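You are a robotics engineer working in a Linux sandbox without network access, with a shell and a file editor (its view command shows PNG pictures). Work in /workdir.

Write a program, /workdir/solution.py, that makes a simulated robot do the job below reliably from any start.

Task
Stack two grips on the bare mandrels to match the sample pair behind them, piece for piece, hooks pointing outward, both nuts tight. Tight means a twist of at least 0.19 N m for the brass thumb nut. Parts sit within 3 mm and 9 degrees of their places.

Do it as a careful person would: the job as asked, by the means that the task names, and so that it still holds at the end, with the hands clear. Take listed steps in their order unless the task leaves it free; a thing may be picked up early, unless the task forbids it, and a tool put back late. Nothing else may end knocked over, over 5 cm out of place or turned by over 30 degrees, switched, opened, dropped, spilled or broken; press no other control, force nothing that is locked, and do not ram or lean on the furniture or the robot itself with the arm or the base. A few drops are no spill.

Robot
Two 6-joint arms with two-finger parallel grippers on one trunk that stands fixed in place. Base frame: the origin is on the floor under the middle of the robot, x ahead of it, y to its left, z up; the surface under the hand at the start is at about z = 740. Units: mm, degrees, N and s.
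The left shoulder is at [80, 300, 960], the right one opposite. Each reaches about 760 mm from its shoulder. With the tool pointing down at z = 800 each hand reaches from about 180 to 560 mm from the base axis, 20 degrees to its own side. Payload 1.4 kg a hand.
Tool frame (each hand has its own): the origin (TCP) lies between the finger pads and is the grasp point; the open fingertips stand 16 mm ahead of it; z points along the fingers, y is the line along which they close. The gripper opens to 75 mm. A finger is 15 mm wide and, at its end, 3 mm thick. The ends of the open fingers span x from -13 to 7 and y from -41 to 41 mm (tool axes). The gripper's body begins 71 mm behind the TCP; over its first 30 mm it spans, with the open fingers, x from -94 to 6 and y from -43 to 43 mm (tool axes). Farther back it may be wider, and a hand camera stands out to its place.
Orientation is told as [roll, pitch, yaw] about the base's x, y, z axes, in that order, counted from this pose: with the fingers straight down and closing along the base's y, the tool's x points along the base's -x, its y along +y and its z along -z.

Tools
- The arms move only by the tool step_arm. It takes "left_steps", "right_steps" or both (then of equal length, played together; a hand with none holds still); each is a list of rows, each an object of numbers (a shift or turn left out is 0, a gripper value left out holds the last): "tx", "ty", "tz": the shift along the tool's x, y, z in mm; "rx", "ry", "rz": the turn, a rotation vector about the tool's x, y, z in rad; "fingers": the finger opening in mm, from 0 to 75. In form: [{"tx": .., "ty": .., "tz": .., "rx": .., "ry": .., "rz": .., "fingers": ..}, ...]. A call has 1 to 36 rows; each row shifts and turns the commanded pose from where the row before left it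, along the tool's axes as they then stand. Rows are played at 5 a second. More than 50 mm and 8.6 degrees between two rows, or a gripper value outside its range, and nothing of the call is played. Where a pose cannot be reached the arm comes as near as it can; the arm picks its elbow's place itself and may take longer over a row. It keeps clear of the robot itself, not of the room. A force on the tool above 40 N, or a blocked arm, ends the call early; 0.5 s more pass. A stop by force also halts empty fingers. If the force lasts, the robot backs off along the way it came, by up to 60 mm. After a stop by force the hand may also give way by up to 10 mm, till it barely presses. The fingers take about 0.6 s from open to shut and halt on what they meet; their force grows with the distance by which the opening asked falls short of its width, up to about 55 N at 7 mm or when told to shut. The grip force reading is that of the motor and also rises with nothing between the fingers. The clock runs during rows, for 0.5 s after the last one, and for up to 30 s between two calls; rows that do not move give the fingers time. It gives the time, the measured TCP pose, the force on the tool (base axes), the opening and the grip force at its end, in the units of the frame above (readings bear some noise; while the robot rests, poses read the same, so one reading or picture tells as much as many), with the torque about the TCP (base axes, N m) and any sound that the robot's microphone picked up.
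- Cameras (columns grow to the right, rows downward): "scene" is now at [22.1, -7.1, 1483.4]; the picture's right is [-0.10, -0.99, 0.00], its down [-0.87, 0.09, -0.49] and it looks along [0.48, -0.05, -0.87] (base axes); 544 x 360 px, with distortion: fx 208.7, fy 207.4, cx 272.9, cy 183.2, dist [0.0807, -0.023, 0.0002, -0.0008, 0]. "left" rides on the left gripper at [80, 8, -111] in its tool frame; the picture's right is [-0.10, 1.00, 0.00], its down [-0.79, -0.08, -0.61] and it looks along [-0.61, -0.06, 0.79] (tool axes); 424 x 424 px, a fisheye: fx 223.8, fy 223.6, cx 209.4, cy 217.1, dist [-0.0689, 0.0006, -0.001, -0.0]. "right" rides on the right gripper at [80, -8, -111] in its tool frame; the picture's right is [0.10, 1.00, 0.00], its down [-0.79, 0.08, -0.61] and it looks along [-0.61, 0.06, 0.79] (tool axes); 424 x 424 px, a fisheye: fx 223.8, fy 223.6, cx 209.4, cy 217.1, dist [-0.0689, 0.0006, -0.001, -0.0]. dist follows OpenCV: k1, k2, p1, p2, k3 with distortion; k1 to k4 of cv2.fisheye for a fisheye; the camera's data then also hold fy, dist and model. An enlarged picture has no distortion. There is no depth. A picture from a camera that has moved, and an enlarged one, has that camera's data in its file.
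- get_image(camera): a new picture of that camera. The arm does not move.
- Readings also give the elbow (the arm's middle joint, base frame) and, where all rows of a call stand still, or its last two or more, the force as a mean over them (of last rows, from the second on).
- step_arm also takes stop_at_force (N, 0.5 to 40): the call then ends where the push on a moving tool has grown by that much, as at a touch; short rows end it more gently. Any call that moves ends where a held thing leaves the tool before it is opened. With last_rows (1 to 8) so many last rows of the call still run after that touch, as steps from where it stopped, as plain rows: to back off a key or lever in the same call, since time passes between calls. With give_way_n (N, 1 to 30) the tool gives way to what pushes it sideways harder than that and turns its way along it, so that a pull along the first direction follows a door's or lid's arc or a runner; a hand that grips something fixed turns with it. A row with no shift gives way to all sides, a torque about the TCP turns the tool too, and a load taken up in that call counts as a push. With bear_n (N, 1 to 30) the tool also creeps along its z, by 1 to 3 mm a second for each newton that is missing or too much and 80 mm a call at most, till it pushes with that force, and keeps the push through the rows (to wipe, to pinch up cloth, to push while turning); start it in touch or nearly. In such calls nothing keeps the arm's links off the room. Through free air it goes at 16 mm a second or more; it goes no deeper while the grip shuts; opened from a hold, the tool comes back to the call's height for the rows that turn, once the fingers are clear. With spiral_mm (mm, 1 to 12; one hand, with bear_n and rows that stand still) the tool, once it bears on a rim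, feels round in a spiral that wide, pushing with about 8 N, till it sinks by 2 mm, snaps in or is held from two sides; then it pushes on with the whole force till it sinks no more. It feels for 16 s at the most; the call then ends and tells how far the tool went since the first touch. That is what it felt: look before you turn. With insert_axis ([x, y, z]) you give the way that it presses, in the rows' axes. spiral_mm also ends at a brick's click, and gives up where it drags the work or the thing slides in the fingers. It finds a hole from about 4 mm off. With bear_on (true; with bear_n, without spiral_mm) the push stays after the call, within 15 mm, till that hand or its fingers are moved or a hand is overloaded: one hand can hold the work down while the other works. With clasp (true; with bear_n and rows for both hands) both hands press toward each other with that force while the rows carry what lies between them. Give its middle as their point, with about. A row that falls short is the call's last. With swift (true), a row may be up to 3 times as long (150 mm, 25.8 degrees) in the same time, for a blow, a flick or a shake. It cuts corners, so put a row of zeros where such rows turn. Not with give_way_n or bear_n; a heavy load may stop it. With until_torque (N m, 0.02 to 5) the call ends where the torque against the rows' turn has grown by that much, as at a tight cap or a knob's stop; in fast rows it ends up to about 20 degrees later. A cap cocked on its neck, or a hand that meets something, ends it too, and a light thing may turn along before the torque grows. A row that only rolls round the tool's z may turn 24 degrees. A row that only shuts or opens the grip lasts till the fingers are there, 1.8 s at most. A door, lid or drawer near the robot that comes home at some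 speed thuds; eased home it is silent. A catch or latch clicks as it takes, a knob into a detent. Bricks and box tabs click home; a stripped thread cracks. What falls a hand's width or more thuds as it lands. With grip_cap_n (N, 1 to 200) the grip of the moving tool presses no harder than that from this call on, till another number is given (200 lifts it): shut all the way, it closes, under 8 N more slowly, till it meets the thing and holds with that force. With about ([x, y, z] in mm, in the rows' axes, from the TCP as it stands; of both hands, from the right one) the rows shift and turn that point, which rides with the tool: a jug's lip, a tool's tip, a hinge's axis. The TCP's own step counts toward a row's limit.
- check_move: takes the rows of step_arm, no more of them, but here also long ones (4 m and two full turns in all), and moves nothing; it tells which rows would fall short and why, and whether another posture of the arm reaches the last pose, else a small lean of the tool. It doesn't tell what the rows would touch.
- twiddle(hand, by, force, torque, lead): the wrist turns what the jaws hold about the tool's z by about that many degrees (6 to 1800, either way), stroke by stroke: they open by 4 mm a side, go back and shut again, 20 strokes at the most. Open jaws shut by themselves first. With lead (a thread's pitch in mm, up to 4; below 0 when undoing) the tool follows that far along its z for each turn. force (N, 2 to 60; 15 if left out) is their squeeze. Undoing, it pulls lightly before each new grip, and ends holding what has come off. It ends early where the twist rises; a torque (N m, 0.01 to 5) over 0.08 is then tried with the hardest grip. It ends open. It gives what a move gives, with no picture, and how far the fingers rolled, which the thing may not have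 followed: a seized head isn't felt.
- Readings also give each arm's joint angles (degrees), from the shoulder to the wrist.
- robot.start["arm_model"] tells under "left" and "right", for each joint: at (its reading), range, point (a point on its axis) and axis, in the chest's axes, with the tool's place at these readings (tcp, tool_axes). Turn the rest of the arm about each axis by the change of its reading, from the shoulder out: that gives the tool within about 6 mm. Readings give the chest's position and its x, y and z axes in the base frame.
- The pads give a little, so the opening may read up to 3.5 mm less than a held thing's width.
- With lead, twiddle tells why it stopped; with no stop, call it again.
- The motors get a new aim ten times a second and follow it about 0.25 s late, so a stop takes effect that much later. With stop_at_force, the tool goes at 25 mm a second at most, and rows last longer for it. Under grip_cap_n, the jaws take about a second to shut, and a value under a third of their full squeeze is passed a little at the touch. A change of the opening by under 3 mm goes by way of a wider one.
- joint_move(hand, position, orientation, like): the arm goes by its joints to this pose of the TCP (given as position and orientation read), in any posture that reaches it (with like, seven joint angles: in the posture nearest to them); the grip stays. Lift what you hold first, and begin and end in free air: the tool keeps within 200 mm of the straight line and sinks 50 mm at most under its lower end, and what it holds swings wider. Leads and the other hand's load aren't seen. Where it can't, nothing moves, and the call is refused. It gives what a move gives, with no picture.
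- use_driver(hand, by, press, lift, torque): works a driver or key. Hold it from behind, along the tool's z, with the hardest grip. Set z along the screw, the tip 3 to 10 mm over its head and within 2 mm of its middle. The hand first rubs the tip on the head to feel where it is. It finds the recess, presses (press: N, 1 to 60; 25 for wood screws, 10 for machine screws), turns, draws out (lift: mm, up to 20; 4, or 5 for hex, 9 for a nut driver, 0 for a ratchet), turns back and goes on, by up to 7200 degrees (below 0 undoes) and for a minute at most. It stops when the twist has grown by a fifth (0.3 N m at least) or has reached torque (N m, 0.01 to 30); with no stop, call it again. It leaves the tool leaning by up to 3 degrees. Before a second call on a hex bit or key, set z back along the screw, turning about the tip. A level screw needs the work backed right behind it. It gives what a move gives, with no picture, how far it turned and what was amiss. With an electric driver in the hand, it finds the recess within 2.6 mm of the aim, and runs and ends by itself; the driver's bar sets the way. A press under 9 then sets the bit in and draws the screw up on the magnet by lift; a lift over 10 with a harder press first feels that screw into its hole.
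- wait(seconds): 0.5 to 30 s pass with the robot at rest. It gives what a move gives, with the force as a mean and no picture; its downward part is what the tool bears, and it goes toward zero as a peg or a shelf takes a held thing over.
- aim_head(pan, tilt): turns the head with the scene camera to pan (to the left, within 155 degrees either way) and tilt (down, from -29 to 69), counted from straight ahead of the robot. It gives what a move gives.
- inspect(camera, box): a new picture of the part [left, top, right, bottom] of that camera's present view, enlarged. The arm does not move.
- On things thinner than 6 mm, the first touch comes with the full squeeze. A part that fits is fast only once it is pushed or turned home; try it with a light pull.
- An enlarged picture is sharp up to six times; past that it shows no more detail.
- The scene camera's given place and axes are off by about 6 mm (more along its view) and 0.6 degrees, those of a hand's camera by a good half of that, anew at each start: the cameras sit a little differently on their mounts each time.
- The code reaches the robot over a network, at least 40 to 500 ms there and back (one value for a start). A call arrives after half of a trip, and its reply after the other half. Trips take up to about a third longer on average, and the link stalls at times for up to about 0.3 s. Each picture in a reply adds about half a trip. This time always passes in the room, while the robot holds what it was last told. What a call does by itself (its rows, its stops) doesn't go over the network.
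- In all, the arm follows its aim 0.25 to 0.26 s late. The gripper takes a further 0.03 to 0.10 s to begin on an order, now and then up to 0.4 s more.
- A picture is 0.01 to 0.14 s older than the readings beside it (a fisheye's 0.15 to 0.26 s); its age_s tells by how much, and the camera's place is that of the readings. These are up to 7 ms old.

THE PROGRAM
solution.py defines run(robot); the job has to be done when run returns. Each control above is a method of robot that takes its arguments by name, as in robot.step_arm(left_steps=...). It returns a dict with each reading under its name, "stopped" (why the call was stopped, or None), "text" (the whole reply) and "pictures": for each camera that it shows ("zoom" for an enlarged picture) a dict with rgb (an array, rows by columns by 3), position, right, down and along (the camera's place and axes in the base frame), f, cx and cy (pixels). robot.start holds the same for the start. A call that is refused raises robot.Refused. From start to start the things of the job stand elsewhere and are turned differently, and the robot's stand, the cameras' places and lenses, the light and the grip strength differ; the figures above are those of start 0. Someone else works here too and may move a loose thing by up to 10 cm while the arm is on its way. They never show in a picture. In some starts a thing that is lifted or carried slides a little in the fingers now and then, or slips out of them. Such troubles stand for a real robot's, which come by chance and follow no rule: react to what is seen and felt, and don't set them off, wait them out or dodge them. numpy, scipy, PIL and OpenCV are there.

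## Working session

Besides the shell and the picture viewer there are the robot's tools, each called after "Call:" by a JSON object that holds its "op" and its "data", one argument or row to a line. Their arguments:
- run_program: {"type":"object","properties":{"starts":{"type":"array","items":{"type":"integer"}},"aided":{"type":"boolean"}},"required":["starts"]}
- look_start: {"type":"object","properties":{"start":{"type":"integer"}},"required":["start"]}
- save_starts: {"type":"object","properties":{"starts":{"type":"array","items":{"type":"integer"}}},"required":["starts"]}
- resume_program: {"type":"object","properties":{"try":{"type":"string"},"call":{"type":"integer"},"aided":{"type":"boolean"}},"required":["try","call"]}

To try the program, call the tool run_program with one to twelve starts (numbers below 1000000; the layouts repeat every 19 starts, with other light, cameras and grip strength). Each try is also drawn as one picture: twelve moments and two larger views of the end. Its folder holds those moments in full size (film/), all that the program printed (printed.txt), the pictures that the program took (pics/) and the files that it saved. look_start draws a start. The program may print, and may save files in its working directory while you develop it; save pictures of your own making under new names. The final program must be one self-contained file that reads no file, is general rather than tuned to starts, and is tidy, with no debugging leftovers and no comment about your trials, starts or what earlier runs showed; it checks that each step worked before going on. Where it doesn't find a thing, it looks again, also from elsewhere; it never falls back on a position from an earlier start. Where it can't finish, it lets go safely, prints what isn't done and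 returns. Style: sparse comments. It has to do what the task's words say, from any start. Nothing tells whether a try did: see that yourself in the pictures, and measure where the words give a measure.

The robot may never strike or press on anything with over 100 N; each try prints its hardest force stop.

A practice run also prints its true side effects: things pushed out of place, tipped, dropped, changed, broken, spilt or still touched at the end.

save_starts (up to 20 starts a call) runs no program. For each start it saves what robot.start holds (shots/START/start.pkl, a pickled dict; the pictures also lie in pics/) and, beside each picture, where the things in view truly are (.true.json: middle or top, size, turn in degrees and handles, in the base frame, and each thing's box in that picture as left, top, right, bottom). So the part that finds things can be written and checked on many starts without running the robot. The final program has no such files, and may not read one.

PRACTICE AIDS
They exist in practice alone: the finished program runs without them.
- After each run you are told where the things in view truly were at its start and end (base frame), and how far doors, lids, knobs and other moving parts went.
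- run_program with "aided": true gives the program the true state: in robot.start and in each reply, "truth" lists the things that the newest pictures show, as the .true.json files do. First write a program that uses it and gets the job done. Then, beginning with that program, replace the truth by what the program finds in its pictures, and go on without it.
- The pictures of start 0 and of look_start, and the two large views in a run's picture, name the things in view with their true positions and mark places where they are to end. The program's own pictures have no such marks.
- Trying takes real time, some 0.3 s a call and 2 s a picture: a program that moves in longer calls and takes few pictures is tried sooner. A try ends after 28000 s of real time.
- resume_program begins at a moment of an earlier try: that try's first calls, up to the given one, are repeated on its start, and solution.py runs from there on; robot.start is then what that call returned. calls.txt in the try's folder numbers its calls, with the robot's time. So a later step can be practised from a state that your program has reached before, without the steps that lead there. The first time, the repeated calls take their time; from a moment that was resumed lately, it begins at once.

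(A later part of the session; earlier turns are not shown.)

```bash
cd /workdir && cat src/e_things.py src/f_arm.py
```

```text
# ------------------------------------------------------------- the loose parts

# Mean and spread of a top face's brightness, redness and yellowness against the bench top, as logarithms.
TINTS = {
    "brass": ((-0.40, 0.12, 0.70), (0.45, 0.08, 0.14)),
    "steel": ((-0.05, -0.15, -0.18), (0.28, 0.06, 0.06)),
    "black": ((-0.70, -0.06, -0.11), (0.20, 0.06, 0.06)),
    "white": ((0.50, -0.15, -0.16), (0.12, 0.06, 0.06)),
    "red": ((-0.35, 0.87, -0.04), (0.20, 0.16, 0.08)),
    "dark": ((-0.40, 0.18, -0.05), (0.15, 0.05, 0.05)),
    "pale": ((0.31, -0.03, 0.09), (0.11, 0.06, 0.05)),
}
BARE = ((0.0, 0.0, 0.0), (0.08, 0.03, 0.03))
FLANKS = {
    "brass": ((-0.90, 0.26, 1.00), (0.35, 0.10, 0.25)),
    "steel": ((-0.65, 0.02, 0.03), (0.25, 0.05, 0.05)),
    "black": ((-0.90, -0.02, -0.02), (0.20, 0.06, 0.06)),
    "white": ((0.40, -0.08, -0.07), (0.20, 0.05, 0.05)),
    "red": ((-0.45, 0.80, 0.02), (0.20, 0.20, 0.10)),
    "dark": ((-0.60, 0.20, -0.02), (0.20, 0.05, 0.05)),
    "pale": ((0.10, 0.07, 0.16), (0.22, 0.05, 0.05)),
}
KINDS = [("brass", "ferrule"), ("steel", "ferrule"), ("brass", "ring"), ("black", "ring"), ("white", "ring"),
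         ("red", "ring"), ("dark", "long block"), ("pale", "short block"), ("dark", "pommel"), ("pale", "pommel"),
         ("brass", "nut")]
NUT = ("brass", "nut")


class Thing:
    """A loose part; it is `sure` if it is known to stand upright."""

    def __init__(self, kind, T, merit=0.0):
        self.kind, self.T, self.merit = kind, T, merit
        self.tint, self.shape = kind
        self.body, self.name = SHAPES[self.shape], " ".join(kind)
        self.checked, self.sure = None, False

    @property
    def middle(self):
        return apply(self.T, self.body.points.mean(0))

    @property
    def upright(self):
        return tilt_of(self.T) < 1

    def lay(self, T, fixed):
        """Take a pose: right way up if the ends are alike, and level on its ground if it nearly is."""
        if self.shape != "pommel" and T[2, 2] < 0:
            T = T @ pose(rot("x", 180), self.body.height * UP)
        self.T = at(*T[:2, 3], ground_at(fixed, T[:3, 3]), yaw_of(T)) if tilt_of(T) < 9 else T
        return self


class Stack:
    """A mandrel, the kinds that belong on it from the foot up, and how many of them are on."""

    def __init__(self, plate, side, kinds, count=0):
        self.side, self.kinds, self.count = side, kinds, count
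        self.foot = plate @ at(y=SIDES[side] * MANDREL_Y, yaw=90 * SIDES[side])
        self.nut_gap, self.tight = 0.0, False

    def seat(self, k):
        return sum(SHAPES[shape].height for _, shape in self.kinds[:k])

    def piece(self, k):
        return SHAPES[self.kinds[k][1]], self.foot @ at(z=self.seat(k) + self.nut_gap * (self.kinds[k] == NUT))

    def pieces(self, finished=False):
        return [self.piece(k) for k in range(len(self.kinds) if finished else self.count)]

    @property
    def wanted(self):
        return self.kinds[self.count:]


def tint_of(colour, bench):
    d = np.log(colour + 5.0) - np.log(bench + 5.0)
    return np.stack([d.mean(-1), d[..., 0] - d[..., 1], d[..., 1] - d[..., 2]], -1)


def face_tint(view, shape, T):
    """The tint of a part's upper side against the bench round it."""
    body = SHAPES[shape]
    face = apply(T, disc(body.height, 7.5) if shape == "nut" else oval(body.height, -12, 12, 9.5))
    if tilt_of(T) > 30:
        points = apply(T, body.points)
        face = 0.4 * points.mean(0) + 0.6 * points[points[:, 2] > points[:, 2].mean()]
    face = view.colours(face)
    bench = view.colours(np.vstack([disc(TABLE_Z, r) for r in (36, 48, 60)]) + T[:3, 3] * [1, 1, 0])
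    if not len(face) or not len(bench) or np.mean(misfit(tint_of(bench, np.median(bench, 0)), BARE) < 25) < 0.6:
        return np.full(3, 9.0)
    return tint_of(np.median(face, 0), np.median(bench, 0))


def misfit(tint, model, shade=0.0):
    """How ill a tint suits a model; `shade` allows for the part's being darker by about that much."""
    dark = np.array([shade, 0, 0])
    return (((tint - model[0] + dark) / np.hypot(model[1], dark)) ** 2).sum(-1)


def ground_at(fixed, p):
    """The height of the bench top, or of a plate, under a point."""
    inside = (np.abs(apply(inv(T), p)[:2] - PLATE.points[:, :2].mean(0)) < np.ptp(PLATE.points[:, :2], axis=0) / 2
              for body, T in fixed if body is PLATE)
    return TABLE_Z + PLATE_H * any(map(all, inside))


def odd_spots(view, fixed):
    """Pixels at which something stands out from the bench top, the plainest first."""
    small = cv2.resize(view.rgb, None, fx=0.25, fy=0.25, interpolation=cv2.INTER_AREA).astype(np.uint8)
    bench = cv2.resize(cv2.medianBlur(small, 35), view.rgb.shape[1::-1]).astype(np.float32)
    odd = np.minimum(np.linalg.norm(tint_of(view.smooth, bench) / np.float32([0.13, 0.04, 0.045]), axis=2), 4)
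    for body, T in fixed:
        for piece in body.pieces:
            if apply(inv(view.C) @ T, piece)[:, 2].min() > 5:
                hull = cv2.convexHull(view.pixels(apply(T, piece)).astype(np.int32))
                cv2.fillConvexPoly(odd, hull, 0)
                cv2.polylines(odd, [hull], True, 0, 5)
    scale = view.scale(view.on_plane([view.lens.cx, view.lens.cy], TABLE_Z))
    odd = cv2.GaussianBlur(odd, (0, 0), 5 * scale)
    peaks = (odd >= cv2.dilate(odd, np.ones((int(16 * scale),) * 2, np.uint8)) - 1e-3) & (odd > 1.5)
    peaks = cv2.connectedComponentsWithStats(peaks.astype(np.uint8))[3][1:]
    return sorted(peaks, key=lambda uv: -odd[round(uv[1]), round(uv[0])])


def fits_near(view, uv, shape, fixed, fallen):
    """Fits of a shape that stands, or else lies fallen, near a pixel."""
    body, p = SHAPES[shape], view.on_plane(uv, TABLE_Z + PLATE_H)
    grounds = {ground_at(fixed, p + d) for d in disc(0, 20, 6)}
    for down, ground in itertools.product(FALLEN[shape] if fallen else [STANDING], grounds):
        rest = resting(body, down)
        centre = apply(rest, body.points).mean(0)
        middle = view.on_plane(uv, ground + 1.2 * centre[2])
        turn = 360 if shape == "pommel" or fallen and down[2] else 1 if (shape, fallen) == ("nut", False) else 180
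        poses = [at(*middle[:2], ground, yaw) @ at(*-centre[:2]) @ rest for yaw in range(0, turn, 15)]
        reach = (26 if shape == "pommel" else 18) * view.scale(middle)
        for T in search(view, body, poses, reach, 2, 2 if fallen else 3, True):
            if ground_at(fixed, apply(T, body.points.mean(0))) == ground or fallen and ground == TABLE_Z:
                yield refine([view], body, T, (5, 5, 1.5, 6, 6, 10) if fallen else (5, 5, 0.1, 0.1, 0.1, 10),
                             (3, 2, 1.3, 1))


def identify(view, uv, fixed, kinds, fallen, shade):
    """For each of the kinds, the part that best explains the edges and the tint near a pixel."""
    guesses = {}
    for lying in (False, True)[:1 + fallen]:
        if lying and any(guess.score > 0.62 for guess in guesses.values()):
            break
        for shape in dict.fromkeys(kind[1] for kind in kinds):
            for fit in fits_near(view, uv, shape, fixed, lying):
                tint = face_tint(view, shape, fit.T)
                for kind in kinds if misfit(tint, BARE) > 5 else ():
                    merit = fit.merit * (1 - 0.15 * lying) - 1.5 * misfit(tint, TINTS[kind[0]], shade + 0.1 * lying)
                    if kind[1] == shape and fit.score > 0.3 and (kind not in guesses or merit > guesses[kind].merit):
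                        guesses[kind] = Thing(kind, fit.T, merit).lay(fit.T, fixed)
                        guesses[kind].score = fit.score
    return sorted(guesses.values(), key=lambda t: -t.merit)


def find_things(view, fixed, kinds, fallen=False, on_plates=False, shade=0.0):
    """The loose parts in an enlarged picture, each as a list of guesses; `fixed` are the other bodies."""
    view, found = view.behind(fixed), []
    for uv in odd_spots(view, [(body, T) for body, T in fixed if body is not PLATE or not on_plates])[:45]:
        p = view.on_plane(uv, ground_at(fixed, view.on_plane(uv, TABLE_Z + PLATE_H + 4)) + 8)
        near = min(math.hypot(p[0] - 60, p[1] - 300 * s) for s in (1, -1))
        clear = view.behind([(g[0].body, g[0].T) for g in found], 3).visible(apply(inv(view.C), [p]), 8)[0]
        if clear and near < 850 and p[0] > 190:
            guesses = identify(view, uv, fixed, kinds, fallen, shade)
            if guesses and guesses[0].merit > 4:
                found.append(guesses)
    return found


def sort_out(sightings, wanted):
    """One thing for each place, with the kinds shared out so that they match the wanted ones."""
    places = []
    for guesses in sorted(sightings, key=lambda g: -g[0].merit):
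        if all(np.linalg.norm((guesses[0].middle - g[0].middle)[:2]) > 26 for g in places):
            places.append(guesses)
    things = [g[0] for g in places]
    worth = np.array([[max([t.merit - g[0].merit + 10 + 0.01 * t.merit for t in g if t.kind == kind] + [0])
                       for kind in wanted] for g in places]).reshape(len(places), len(wanted))
    for i, k in zip(*optimize.linear_sum_assignment(-worth)):
        if worth[i, k] > 0:
            things[i] = next(t for t in places[i] if t.kind == wanted[k])
    return things


def read_stack(view, foot):
    """The kinds in a finished grip from the foot up, and how badly they explain its colours."""
    bench = np.median(view.colours(np.vstack([disc(TABLE_Z, r) for r in (90, 100)]) + foot[:3, 3] * [1, 1, 0]), 0)
    flank = np.array([[[-14, y, z] for y in range(-7, 8, 2)] for z in np.arange(-3, TIP_Z) + 0.5])
    tints = tint_of(np.median(view.sample(view.pixels(apply(foot, flank))), 1), bench)
    sums = {name: np.r_[0, np.cumsum(np.minimum(misfit(tints, model), 16))] for name, model in FLANKS.items()}
    readings = []
    for first in range(7):
        ways = {0: (0.0, [])}
        for z in range(0, int(THREAD_Z), 4):
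            for kind in KINDS[:-1] if z in ways else []:
                top = z + int(SHAPES[kind[1]].height)
                if top <= TIP_Z - 12:
                    cost = ways[z][0] + 10 + sums[kind[0]][first + top] - sums[kind[0]][first + z]
                    ways[top] = min(ways.get(top, (np.inf,)), (cost, ways[z][1] + [kind]))
        readings += [(cost / top, kinds + [NUT]) for top, (cost, kinds) in ways.items() if top > THREAD_Z]
    return min(readings)[::-1]


# -------------------------------------------------------------------- the arms

OPEN = 75.0
STICK = np.array([0.12, 0.38, 0.24, 0.25, 0.32, 0.28])      # by how many degrees a joint trails its aim
FINEST = np.array([0.05, 0.1, 0.1, 0.12, 0.12, 0.3])
# Sections of a finger: z, front and back x, inner face, outer face at the front and at the back.
FINGER = [(-32, 6.3, -48.3, 2.25, 17.2, 12.0), (-8, 6.0, -25.8, 0.5, 7.6, 5.0),
          (14.5, 7.4, -6.3, -0.1, 2.7, 0.7), (16, 5.6, -2.6, -0.05, 2.0, 2.0)]


def finger(sign):
    rings = np.array([[[f, o, z], [b, ob, z], [b, i, z], [f, i, z]] for z, f, b, i, o, ob in FINGER])
    return Solid(rings if sign > 0 else (rings * [1, -1, 1])[:, ::-1], rims=False, gap=1.0, floor=False)


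FINGERS = {1: finger(1), -1: finger(-1)}
PALM = Solid([oblong(z, 55, 60) + [-39, 0, 0] for z in (-101, -62)])


def fingers_at(T, opening):
    return [(body, T @ at(y=sign * opening / 2)) for sign, body in FINGERS.items()]


def read_pose(reply, side):
    roll, pitch, yaw = reply[side + "_orientation"]
    return pose(rot("z", yaw) @ rot("y", pitch) @ rot("x", roll) @ DOWN_TOOL, reply[side + "_position"])


def between(A, B, step, turn=6.0):
    """Poses on the straight way from A to B, without A."""
    n = max(1, math.ceil(np.linalg.norm(B[:3, 3] - A[:3, 3]) / step),
            math.ceil(angle_between(A[:3, :3], B[:3, :3]) / turn))
    w = logm(A[:3, :3].T @ B[:3, :3])
    return [pose(A[:3, :3] @ expm(w * k / n), A[:3, 3] + (B[:3, 3] - A[:3, 3]) * k / n) for k in range(1, n + 1)]


def reachable(side, T):
    """T, or the pose next to it that lies inside the arm's limits."""
    q, spare = joints_for(side, T)
    inside = np.clip(q, np.maximum(Q_LOW + 1, [-180, -180, 22, -180, -180, -180]), Q_HIGH - 1)
    if np.all(inside == q) and wrist_room(q) > 2:
        return T
    inside[[1, 3]] -= (inside[2] - q[2]) / 2
    inside[3] += min(wrist_room(inside) - 2, 0)
    return chain(side, inside)[0]


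def paced(poses, start, top=45.0):
    """Some of the poses, so spaced that the hand starts and ends gently."""
    chain_of = [start] + poses
    way = np.cumsum([max(np.linalg.norm(A[:3, 3] - B[:3, 3]), 5.6 * angle_between(A[:3, :3], B[:3, :3]))
                     for A, B in zip(chain_of, poses)])
    kept, last = [], 0.0
    for T, here, ahead in zip(poses, way, way[1:]):
        if ahead - last > min(top, 15 + 0.4 * min(last, way[-1] - here)):
            kept.append(T)
            last = here
    return kept + poses[-1:]


class Slack:
    """Kalman estimate of how the hand's true pose differs from the motors' reading.

    The state holds errors of the arm's foot, of the joints and of the tool, and a remainder that
    only holds near the posture in which it was last seen."""

    SIGMA = np.array([7, 7, 3, .7, .7, .4] + [1.5] * 6 + [1, 1, 1, .4, .4, .4] + [.8, .8, .8, .2, .2, .2])

    def __init__(self, side):
        self.side, self.foot = side, at(60, 300 * SIDES[side], 960)
        self.x, self.P, self.q = np.zeros(24), np.diag(self.SIGMA ** 2), np.zeros(6)

    def fade(self, q):
        return np.r_[np.ones(18), np.full(6, math.exp(-np.linalg.norm(q - self.q) / 60))]

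    def model(self, q, x):
        return moved(self.foot, x[:6]) @ inv(self.foot) @ moved(chain(self.side, q + x[6:12])[0], x[12:18] + x[18:])

    def true(self, T):
        q = joints_for(self.side, T)[0]
        return self.model(q, self.x * self.fade(q)) @ inv(chain(self.side, q)[0]) @ T

    def reading(self, T, rounds=3):
        X = T
        for _ in range(rounds):
            X = X @ inv(self.true(X)) @ T
        return pose(squared(X[:3, :3]), X[:3, 3])

    def predict(self, read, seen):
        """The state at this posture, and where a thing seen from the tool lies, with its derivative."""
        q = joints_for(self.side, read)[0]
        fade = self.fade(q)
        x, P = self.x * fade, self.P * np.outer(fade, fade) + np.diag(self.SIGMA ** 2 * (1 - fade ** 2))
        T = self.model(q, x) @ seen
        H = np.stack([offset(T, self.model(q, x + 0.01 * e) @ seen) / 0.01 for e in np.eye(24)], 1)
        return q, x, P, T, H

    def spread(self, read, seen):
        _, _, P, _, H = self.predict(read, seen)
        return np.sqrt(np.diag(H @ P @ H.T))

    def learn(self, read, seen, known, noise):
        self.q, x, P, T, H = self.predict(read, seen)
        gain = P @ H.T @ np.linalg.inv(H @ P @ H.T + noise)
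        self.x, self.P = x + gain @ offset(T, known), P - gain @ H @ P


class Arm:
    def __init__(self, robot, side):
        self.robot, self.side, self.slack = robot, side, Slack(side)
        self.take(robot.start)
        self.aim, self.aim_known = self.read, False
        self.opening = OPEN
        start = robot.start["pictures"][side]
        self.lens, self.given_mount = Lens(start), inv(self.read) @ camera_pose(start)
        self.mount_fix = np.eye(4)
        self.failures = []

    def take(self, reply):
        self.read = read_pose(reply, self.side)
        self.joints = [float(a) for a in reply[self.side + "_joint angles"]]
        self.width = reply[self.side + "_grip_width"]
        self.force = np.array(reply[self.side + "_wrist_force"])
        self.torque = np.array(reply[self.side + "_wrist_torque"])
        return reply

    @property
    def T(self):
        return self.slack.true(self.read)

    @property
    def lag(self):
        return np.linalg.norm(self.read[:3, 3] - self.aim[:3, 3])

    def margin(self, T):
        return reach_margin(self.side, self.slack.reading(T, 1))

    def play(self, aims, **options):
        """Send the commanded pose through `aims`; tell why the call ended early, if it did."""
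        rows = []
        for goal in aims:
            for T in between(self.aim, reachable(self.side, goal), 48.0, 8.3):
                D = inv(self.aim) @ T
                shift, turn = D[:3, 3].round(1), logm(D[:3, :3]).round(4)       # as finely as the robot takes them
                self.aim = self.aim @ pose(expm(turn), shift)
                values = [*shift, *turn, self.opening]
                rows.append(dict(zip(("tx", "ty", "tz", "rx", "ry", "rz", "fingers"), map(float, values))))
        for k in range(0, len(rows), 36):
            reply = self.take(self.robot.step_arm(**{self.side + "_steps": rows[k:k + 36]}, **options))
            if reply["stopped"]:
                self.aim, self.aim_known = self.read, False
                return reply["stopped"]
        return None

    def follow(self, path, **options):
        return self.play([self.slack.reading(T) for T in path], **options)

    def correct(self, T, step=6.0):
        """Go straight to T, aiming each joint that has to move so far ahead as its friction takes."""
        path = [joints_for(self.side, X)[0] for X in between(self.read, self.slack.reading(T), step)]
        now, aim = (joints_for(self.side, X)[0] for X in (self.read, self.aim))
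        way = np.sign(path[-1] - now)
        lead = way * np.clip(way * (aim - now), STICK, STICK + 0.3)
        lead = np.where(np.abs(path[-1] - now) > FINEST, lead, aim - path[-1])
        return self.play([chain(self.side, q + lead)[0] for q in path]) or ("it fell short" if self.lag > 25 else None)

    def settle(self, T, tolerance, tries, H=np.eye(4)):
        """Correct the hand's pose till the frame H on it is within `tolerance`, in its own axes, of its place."""
        for _ in range(tries):
            if np.all(np.abs(offset(T @ H, self.T @ H)) <= [*tolerance, 1.5, 1.5, 1.5]):
                break
            stop = self.correct(T)
            if stop:
                return stop
        return None

    def jump(self, T):
        self.aim = self.slack.reading(T)
        angles = Rotation.from_matrix(self.aim[:3, :3] @ DOWN_TOOL).as_euler("xyz", degrees=True)
        reply = self.robot.joint_move(hand=self.side, position=self.aim[:3, 3].tolist(), orientation=angles.tolist(),
                                      like=self.joints)
        self.aim_known = not self.take(reply)["stopped"]

    def set_fingers(self, opening, rows=1, **options):
        self.opening = opening
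        return self.play([self.aim] * rows, **options)

    def place(self, view):
        view.C = self.T @ view.mount
        return view

    def view_of(self, pic):
        view = View(pic)
        view.mount = self.mount_fix @ inv(self.read) @ view.C
        return self.place(view).behind(fingers_at(self.T, self.width) + [(PALM, self.T)])

    def wide(self):
        return self.view_of(self.robot.get_image(camera=self.side)["pictures"][self.side])

    def zoom(self, point, radius):
        d = apply(inv(self.T @ self.mount_fix @ self.given_mount), point)
        half = int(np.clip(self.lens.fx * math.atan2(radius, np.linalg.norm(d)), 30, 150))
        u, v = np.clip(self.lens.project(d), half, [self.lens.w - half, self.lens.h - half]).astype(int).tolist()
        reply = self.robot.inspect(camera=self.side, box=[u - half, v - half, u + half, v + half])
        return self.view_of(reply["pictures"]["zoom"])

    def learn(self, fit, known, sigma, views=()):
        """Use a fitted thing whose pose is known to within `sigma`; give back its pose thereafter."""
        seen = inv(self.T) @ fit.T
        noise = np.linalg.inv(fit.info / 9 + 1e-6 * np.eye(6)) + np.diag(np.square(sigma))
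        self.slack.learn(self.read, seen, known, noise)
        for view in views:
            self.place(view)
        return self.T @ seen

    def find_fingers(self):
        """Learn where the camera truly sits from a picture of the open fingers."""
        view = self.zoom(apply(self.T, [0, 0, 3]), 58)
        view.screens = []
        body, T = Group(fingers_at(np.eye(4), OPEN)), self.T
        ray = unit(T[:3, 3] - view.C[:3, 3])
        fits = [refine([view], body, search(view, body, [shifted(T, d * ray)], 40, 1, 1)[0],
                       [4, 4, 4, .3, .3, .3], (3, 3, 2, 1.5, 1), T) for d in range(-15, 16, 3)]
        best = max(fits, key=lambda f: f.score)
        if best.score > 0.4:
            self.mount_fix = inv(best.T) @ T @ self.mount_fix
        return best.score > 0.4
```

```bash
cd /workdir && cat src/g_room.py src/h_plan.py
```

```text
# -------------------------------------------------------------- keeping clear

# Balls that fill a finger: z, radius, and their x.
FINGER_BALLS = [(15, 1.5, (6, 0, -5)), (8, 2.2, (5, -1, -6, -10)), (0, 3, (3.5, -3, -10, -16)),
                (-9, 4, (2, -6, -14, -22)), (-20, 6, (0, -10, -20, -31)), (-33, 8.5, (-2, -15, -28, -41)),
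                (-48, 11, (-5, -22, -39, -56)), (-62, 13, (-7, -25, -44, -63, -82))]
CAMERA = np.array([87.0, 8.0, -120.0])


@functools.lru_cache(maxsize=None)
def hand_balls(side, opening):
    """Rows of x, y, z and radius that fill the hand, in the tool's frame."""
    camera = CAMERA * [1, SIDES[side], 1]
    balls = [(x, s * (opening / 2 + r), z, r) for z, r, xs in FINGER_BALLS for x in xs for s in (1, -1)]
    balls += [(x, y, -85, 14) for x in (-8, -32, -56, -80) for y in (-29, 0, 29)]
    balls += [(-44, 0, z, 31) for z in (-115, -145)] + [(*camera, 16)]
    balls += [(x, camera[1], -122, 8) for x in range(-5, 75, 13)]
    return np.array(balls, float)


def load_balls(thing, H):
    """The same for a held thing."""
    points = apply(H, thing.body.V[:, ::4].reshape(-1, 3))
    return np.c_[points, np.zeros(len(points))]


def arm_balls(side, T):
    _, p, axes = chain(side, joints_for(side, T)[0])
    motor = SIDES[side] * axes[4]
    return np.array([(*p[4], 36), (*(p[4] + 40 * motor), 36), (*(p[4] + 80 * motor), 38), (*p[3], 42),
                     *((*(p[3] + (p[2] - p[3]) * t), 42) for t in (0.2, 0.4))])


def prism(body, T):
    """A body as an upright prism with rounded corners: middle, yaw, core half sizes, rounding and top."""
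    points, R = apply(T, body.points), rot("z", yaw_of(T))[:2, :2]
    flat = points[:, :2] @ R
    half = np.ptp(flat, axis=0) / 2
    rounding = 0.7 * half.min() if len(points) > 12 else 0.0
    return [*(R @ (flat.min(0) + half)), *R[:, 0], *(half - rounding), rounding, points[:, 2].max()]


ROBOT = [[60, 300, 1, 0, 0, 0, 85, 1020], [60, -300, 1, 0, 0, 0, 85, 1020], [10, 0, 1, 0, 0, 0, 70, 1500],
         [0, 0, 1, 0, 168, 450, 0, 858]]


class Room:
    """What the hand must keep off."""

    def __init__(self, items):
        self.prisms = np.array(ROBOT + [prism(body, T) for body, T in items], float)

    def gaps(self, balls):
        """The distance of each ball from the nearest prism."""
        x, y, c, s, a, b, rounding, top = self.prisms.T
        dx, dy = balls[..., 0, None] - x, balls[..., 1, None] - y
        side = np.hypot(np.maximum(abs(c * dx + s * dy) - a, 0), np.maximum(abs(c * dy - s * dx) - b, 0)) - rounding
        over = balls[..., 2, None] - top
        distance = np.hypot(np.maximum(side, 0), np.maximum(over, 0)) + np.minimum(np.maximum(side, over), 0)
        return distance.min(-1) - balls[..., 3]

    def gap(self, side, T, balls, spare_tips=False):
        """The least distance of the arm and the balls that ride on its tool from the prisms and the bench."""
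        placed = np.vstack([np.c_[apply(T, balls[:, :3]), balls[:, 3]], arm_balls(side, T)])
        height = placed[:, 2] - placed[:, 3] - TABLE_Z
        if spare_tips:
            height[:len(balls)][balls[:, 2] > -40] = np.inf
        return min(self.gaps(placed).min(), height.min())


def azimuth(side, p):
    return math.degrees(math.atan2(p[1] - 300 * SIDES[side], p[0] - 60))


def outward(side, p):
    return unit([p[0] - 60, p[1] - 300 * SIDES[side], 0.0])


def round_about(side, bearing, radius, z, lean):
    return pose(tool_axes(bearing, lean), [60, 300 * SIDES[side], z] + rot("z", bearing) @ [radius, 0, 0])


def stations(side, T, scatter):
    """Postures to pass through on the way from or to T, with `scatter` more of them at random."""
    p, q, out = T[:3, 3], joints_for(side, T)[0], []
    for rise in (0, 40, 90, 150, 210):
        ways = (shifted(T, rise * UP - pull * outward(side, p)) for pull in range(0 if rise else 80, 260, 10))
        out += [X for X in ways if reach_margin(side, X) > 10 and X[2, 3] < 1020][:1]
    out += [round_about(side, azimuth(side, p), 340, z, 15) for z in (830, 970)]
    out = [joints_for(side, X)[0] for X in out] + [q + [0, -a, 0, a / 2, 0, 0] for a in (8, 16, 26)]
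    out += list(q + [0, -12, 5, 0, 0, 0] + np.random.default_rng(0).normal(0, [7, 9, 12, 12, 12, 20], (scatter, 6)))
    return [q for q in out if np.all(q > Q_LOW + 3) and np.all(q < Q_HIGH - 3) and q[2] > 26 and wrist_room(q) > 5]


def route(room, side, A, B, balls, laden=False):
    """Poses from A to B that keep clear of the room, low ones if the hand is laden; None if there are none."""
    for scatter, clearance in ((0, 24), (25, 18), (60, 10)):
        nodes = [joints_for(side, T)[0] for T in (A, B)] + stations(side, A, scatter) + stations(side, B, scatter)
        poses = shortest_way(room, side, nodes, balls, clearance, laden)
        if poses:
            return poses[:-1] + [B]
    return None


def shortest_way(room, side, nodes, balls, clearance, laden):
    """The way from the first posture to the second over any of the others."""
    poses = [chain(side, q)[0] for q in nodes]
    places, gaps = [T[:3, 3] for T in poses], [room.gap(side, T, balls) for T in poses]

    def needed(p):
        return min([clearance] + [gaps[k] - 3 + 0.15 * np.linalg.norm(p - places[k]) for k in (0, 1)])

    def length(i, k):
        return max(np.linalg.norm(places[i] - places[k]), 4.5 * np.abs(nodes[i] - nodes[k]).max())

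    def leg(i, k):
        way = []
        for t in np.linspace(0, 1, int(length(i, k) / 14) + 2)[1:]:
            way.append(chain(side, nodes[i] + (nodes[k] - nodes[i]) * t)[0])
            if room.gap(side, way[-1], balls) < needed(way[-1][:3, 3]):
                return None
        return way

    free = {k for k, gap in enumerate(gaps) if gap >= needed(places[k])}
    reached, queue, last, cost = {0: []}, [], 0, 0.0
    while last != 1:
        for k in free - set(reached):
            height = (places[last][2] + places[k][2]) / 2 - TABLE_Z
            total = cost + 30 + length(last, k) * (1 + laden * height / 80)
            heapq.heappush(queue, (total + length(k, 1), total, last, k))
        way = None
        while not way:
            if not queue:
                return None
            _, cost, i, last = heapq.heappop(queue)
            way = None if last in reached else leg(i, last)
        reached[last] = reached[i] + way
    return reached[1]


# ------------------------------------------------------------------ planning

NO_WAY = math.inf
PAD = np.array([[6.0, 0, -8], [6.5, 0, 16], [-6, 0, 15.5], [-26, 0, -8]])
HOVER = 24.0


def strain(margin):
    return 8 * math.exp(-margin / 7) if margin > 3 else NO_WAY


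def risk(gap):
    return 14 * math.exp(-gap / 4) if gap > 0.5 else NO_WAY


def grip_pose(thing, T, angle, lean, low, along=0.0):
    """The hand astride a thing that lies at T, its fingertips `low` above the thing's underside."""
    turn = rot("z", yaw_of(T) + angle)
    points = apply(T, thing.body.points) @ turn
    pad = PAD @ tool_axes(0, lean).T
    tip = pad[:, 2].argmin()
    level = pad[tip, 2] + np.clip(np.ptp(points[:, 2]) - low - 1, 3, 8)
    section = np.mean([np.interp(level, edge[:, 2], edge[:, 0]) for edge in (pad[tip::-1], pad[tip:])])
    p = [points[:, 0].mean() + along - section, (points[:, 1].min() + points[:, 1].max()) / 2,
         points[:, 2].min() + low - pad[tip, 2]]
    return pose(turn @ tool_axes(0, lean), turn @ p)


def span(thing, H):
    """A thing's width between the fingers."""
    return np.ptp(apply(H, thing.body.points)[:, 1])


def way_in(room, arm, G, thing, H, opening):
    """The cost of coming to G and of leaving it, and the two offsets from G through which that goes."""
    cost = strain(arm.margin(G))
    if cost == NO_WAY:
        return NO_WAY, None
    balls, load = hand_balls(arm.side, round(opening)), load_balls(thing, H)
    gap = room.gap(arm.side, G, balls, True)
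    if risk(gap) == NO_WAY:
        return NO_WAY, None
    load = np.c_[apply(G, load[:, :3]), load[:, 3]]
    snug = min(room.gaps(load).min(), 6) - 1
    rise, back = load[:, 2].max() + 45 - G[2, 3], G[:3, 2] / G[2, 2]
    best = NO_WAY, None
    for first, then in ((UP, UP), (UP, back), (back, back)):
        near = 12 * first
        far = near + 8 * first + (rise - 20) * then
        offsets = (near, (near + far) / 2, far)
        if min(room.gaps(load + [*d, 0]).min() for d in offsets) > snug:
            least = min([gap] + [room.gap(arm.side, shifted(G, d), balls, True) + 0.1 * d[2] for d in offsets])
            clear = room.gap(arm.side, shifted(G, far), balls)
            total = cost + risk(least) + risk(clear - 4) + strain(min(arm.margin(shifted(G, d)) for d in (near, far)))
            if total < best[0]:
                best = total, (near, far)
            if total < cost + risk(gap) + 0.3:
                break
    return best


class Grasp:
    """A way to take hold of a thing, with what speaks against it."""

    def __init__(self, arm, thing, angle, lean, low, along, play):
        self.arm, self.thing, self.play = arm, thing, play
        self.style, self.way = (angle, lean, low, along), None
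        skew = 0 if thing.kind == NUT else abs(wrap(angle, 180))
        self.cost = (abs(lean - 20) / 15 + max(lean - 44, 0) / 3 + abs(along) / 2 + (10 - play) / 3
                     + min(skew / 12, 3 + (90 - skew) / 12) * (2 if thing.shape == "pommel" else 1)
                     + abs(low - usual_low(thing)) / 10)

    def pose(self, T=None):
        return grip_pose(self.thing, self.thing.T if T is None else T, *self.style)

    def weigh(self, room, T=None):
        T = self.thing.T if T is None else T
        G = self.pose(T)
        if reach_margin(self.arm.side, G) < -12:
            return NO_WAY
        self.H = inv(G) @ T
        self.opening = min(span(self.thing, self.H) + 2 * self.play, OPEN)
        cost, self.way = way_in(room, self.arm, G, self.thing, self.H, self.opening)
        cost += 6 * sum(np.linalg.norm((X - G)[:3, 3]) < 30 and angle_between(X[:3, :3], G[:3, :3]) < 12
                        for X in self.arm.failures)
        return self.cost + cost + abs(wrap(yaw_of(T) + self.style[0] - azimuth(self.arm.side, T[:3, 3]))) / 90


def usual_low(thing):
    return {"ring": 3.0, "nut": 3.5, "ferrule": 4.5, "long block": 10.0}.get(thing.shape, 7.0)


LEANS = (10, 20, 25, 30, 35, 40, 44, 48, 51)


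def any_grasps(arms, thing):
    low, height = usual_low(thing), thing.body.height
    postures = [(lean, low) for lean in (0, *LEANS)]
    if height > 20:
        postures += [(lean, height - 14) for lean in (20, 35, 48, 54, 58)]
    offsets = (0,) if thing.kind == NUT else (0, -4, 4, -7)
    return [Grasp(arm, thing, angle, lean, low, along, play) for arm in arms for angle in range(0, 360, 15)
            for lean, low in postures for along in offsets for play in (10, 5)
            if abs(wrap(yaw_of(thing.T) + angle - azimuth(arm.side, thing.middle))) < 125]


def cheapest(options, weigh, count=1, limit=NO_WAY):
    """The few options of least weight, as pairs of weight and option; none weighs less than its cost."""
    found = []
    for option in sorted(options, key=lambda o: o.cost):
        if option.cost >= (found[-1][0] if len(found) == count else limit):
            break
        weight = weigh(option)
        if weight < limit:
            found = sorted(found + [(weight, option)], key=lambda f: f[0])[:count]
    return found


def threading(room, arm, stack, thing, H, spare=0):
    """The cost of threading a held thing, its yaw on the mandrel and how far it can be lowered."""
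    balls = hand_balls(arm.side, round(span(thing, H) + 12))
    full = TIP_Z - stack.seat(stack.kinds.index(thing.kind, stack.count))
    yaws = {"pommel": (0,), "nut": range(0, 360, 15)}.get(thing.shape, (0, 180))
    best = NO_WAY, None, None
    for yaw in yaws:
        X = stack.foot @ at(z=TIP_Z, yaw=yaw) @ inv(H)
        if reach_margin(arm.side, X) < -12:
            continue
        cost = strain(arm.margin(shifted(X, HOVER * UP)) + 2 - spare) + max(180 - tilt_of(X) - 30, 0) / 2
        if thing.kind == NUT:
            cost += abs(wrap(yaw_of(X) - 90 * SIDES[arm.side])) / 60
        depth = min(full, (64 + H[2, 3]) / max(-H[2, 2], 0.3))
        for d in np.linspace(0, depth, 5):
            low = shifted(X, -d * UP)
            if arm.margin(low) < 2 + spare or room.gap(arm.side, low, balls) < 10 + spare:
                depth = d - depth / 4
                break
        cost += (full - depth) / 30 if depth >= min(full, 40) else NO_WAY
        if cost < best[0]:
            best = cost, yaw, depth
    return best


def direct_grasps(room, arms, stack, thing):
    """The grasps with which a thing can go straight onto the stack; their cost includes the threading."""
    grasps = []
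    for arm in arms:
        for lean in LEANS[:-2]:
            for angle in (0,) if thing.kind == NUT else (0, 180):
                low = usual_low(thing)
                cost = threading(room, arm, stack, thing, inv(grip_pose(thing, np.eye(4), angle, lean, low)), 4)[0]
                for turn in range(0, 360, 15) if thing.kind == NUT else (angle,):
                    for along, play in ((0, 10), (0, 5), (4, 5), (-4, 5))[:2 if thing.kind == NUT else 4]:
                        grasps.append(Grasp(arm, thing, turn, lean, low, along, play))
                        grasps[-1].cost += cost
    return [g for g in grasps if g.cost < NO_WAY]


class TipGuess:
    """Odds on where a mandrel's tip truly is, beside the place at which the hand's camera shows it."""

    PLACES = np.mgrid[-4:4.1:0.25, -4:4.1:0.25].reshape(2, -1).T

    def __init__(self, found_before, play):
        self.play = np.array(play)
        likeliest = sum(found_before, np.zeros(2)) / (len(found_before) + 0.7)
        self.odds = np.exp(-np.linalg.norm(self.PLACES - likeliest, axis=1) / 0.7)

    def caught(self, aside):
        return 1 / (1 + (((self.PLACES - aside) / self.play) ** 2).sum(1) ** 2)

    def best(self):
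        return max(self.PLACES, key=lambda aside: self.odds @ self.caught(aside))

    def missed(self, aside):
        self.odds *= 1 - 0.9 * self.caught(aside)


class Spot:
    """A pose in which to put a held thing down."""

    def __init__(self, T, cost):
        self.T, self.cost, self.way = T, cost, None


def awkwardness(side, G):
    p = G[:3, 3]
    return (abs(wrap(yaw_of(G) + 180 - azimuth(side, p))) / 90) ** 2 + strain(reach_margin(side, G) - 10) \
        + max(350 - math.hypot(p[0] - 60, p[1] - 300 * SIDES[side]), 0) / 25


def put_down(room, plate, arm, thing, H, takers=()):
    """The best free spot for a held thing, if possible one from which one of the `takers` gets it."""
    takers = sorted((g for g in takers if g.play == 10), key=lambda g: g.cost)
    takers = [(g, g.pose(np.eye(4))) for g in takers if thing.kind != NUT or g.style[0] % 90 == 0][:4]
    spots, reach = [], np.linalg.norm(thing.body.points[:, :2], axis=1).max()
    for x in range(280, 530, 35):
        for y in plate[1, 3] + np.arange(-440, 441, 40):
            free = room.gaps(np.array([x, y, TABLE_Z, reach]))
            if free < 22 or math.hypot(x - 60, y - 300 * SIDES[arm.side]) > 640:
                continue
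            for yaw in range(0, 360, 30):
                T = at(x, y, TABLE_Z, yaw)
                cost = awkwardness(arm.side, T @ inv(H)) + 40 / free + abs(y - plate[1, 3]) / 400
                if cost < NO_WAY:
                    onward = min([g.cost + awkwardness(g.arm.side, T @ G) for g, G in takers] + [40])
                    spots.append(Spot(T, cost + onward * bool(takers)))

    def weigh(spot):
        cost, spot.way = way_in(room, arm, spot.T @ inv(H), thing, H, span(thing, H) + 16)
        if takers and cost < NO_WAY:
            cost += min([g.weigh(room, spot.T) - g.cost for g, _ in takers] + [40])
        return spot.cost + cost

    return (cheapest(sorted(spots, key=lambda s: s.cost)[:80], weigh) or [(NO_WAY, None)])[0]


def drag_way(room, arms, thing):
    """The best way to draw a thing to where it can be grasped: arm, first and last pose, and offset to come by."""
    top = apply(thing.T, thing.body.points)
    top = top[top[:, 2] > top[:, 2].max() - 3].mean(0)
    tips = np.vstack([body.V[-2:].reshape(-1, 3) for body in FINGERS.values()])
    load = np.c_[apply(thing.T, thing.body.points[::3]), np.zeros(len(thing.body.points[::3]))]
    snug = min(room.gaps(load).min() - 1, 5)
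    postures = []
    for arm in arms:
        for aside, lean, roll in itertools.product((0, -20, 20, -50, 50), (0, 20, 40, 50, 55, 59, 63), range(-90, 91, 30)):
            R = tool_axes(azimuth(arm.side, top) + aside, lean) @ rot("z", roll)
            low = tips @ R.T
            G = pose(R, top - low[low[:, 2] < low[:, 2].min() + 1].mean(0))
            back = 30 * unit(UP - outward(arm.side, top))
            cost = min(arm.margin(G), arm.margin(shifted(G, back)))
            cost = strain(cost) + lean / 30 + abs(roll) / 90 + abs(aside) / 50
            if cost < NO_WAY:
                postures.append((cost + risk(room.gap(arm.side, G, hand_balls(arm.side, 0)) - 3), arm, G, back))
    postures = sorted((p for p in postures if p[0] < NO_WAY), key=lambda p: p[0])[:12]
    best = NO_WAY, None
    for turn in range(0, 360, 30) if postures else ():
        d = rot("z", turn) @ [70.0, 0, 0]
        steps = [d * t for t in (0.25, 0.5, 0.75, 1)]
        if min(room.gaps(load + [*s, 0]).min() for s in steps) < snug:
            continue
        for cost, arm, G, back in postures:
            cost += strain(arm.margin(shifted(G, d))) + 2 * d @ outward(arm.side, top) / 70
            cost += risk(min(room.gap(arm.side, shifted(G, s), hand_balls(arm.side, 0)) for s in steps) - 3)
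            if cost < best[0]:
                there = Thing(thing.kind, shifted(thing.T, d))
                cost += (cheapest(any_grasps(arms, there), lambda g: g.weigh(room), limit=15) or [(30,)])[0][0]
                best = min(best, (cost, (arm, G, shifted(G, d), back)), key=lambda b: b[0])
                break
    return best[1]


def nut_grip(stack, heading, lean):
    T = stack.piece(-1)[1]
    return grip_pose(Thing(NUT, T), T, heading - yaw_of(T), lean, 4.5)


def off_nut(stack, heading, lean):
    return shifted(nut_grip(stack, heading, lean), rot("z", heading) @ [-35, 0, 12])


def nut_stroke(room, arms, stack):
    """The arm, its lean, and the first and last heading of the best stroke for turning a nut down."""
    best = -NO_WAY, None
    for arm in arms:
        for lean in (15, 20, 25, 30, 35):
            first = None
            for heading in range(120, -121, -5):
                G = nut_grip(stack, heading, lean)
                if arm.margin(G) > 9 and room.gap(arm.side, G, hand_balls(arm.side, 44)) > 12:
                    first = heading if first is None else min(first, heading + 150)
                    if first - heading >= 45:
                        best = max(best, (first - heading - 1.5 * lean, (arm, lean, first, heading)), key=lambda b: b[0])
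                else:
                    first = None
    return best[1]
```

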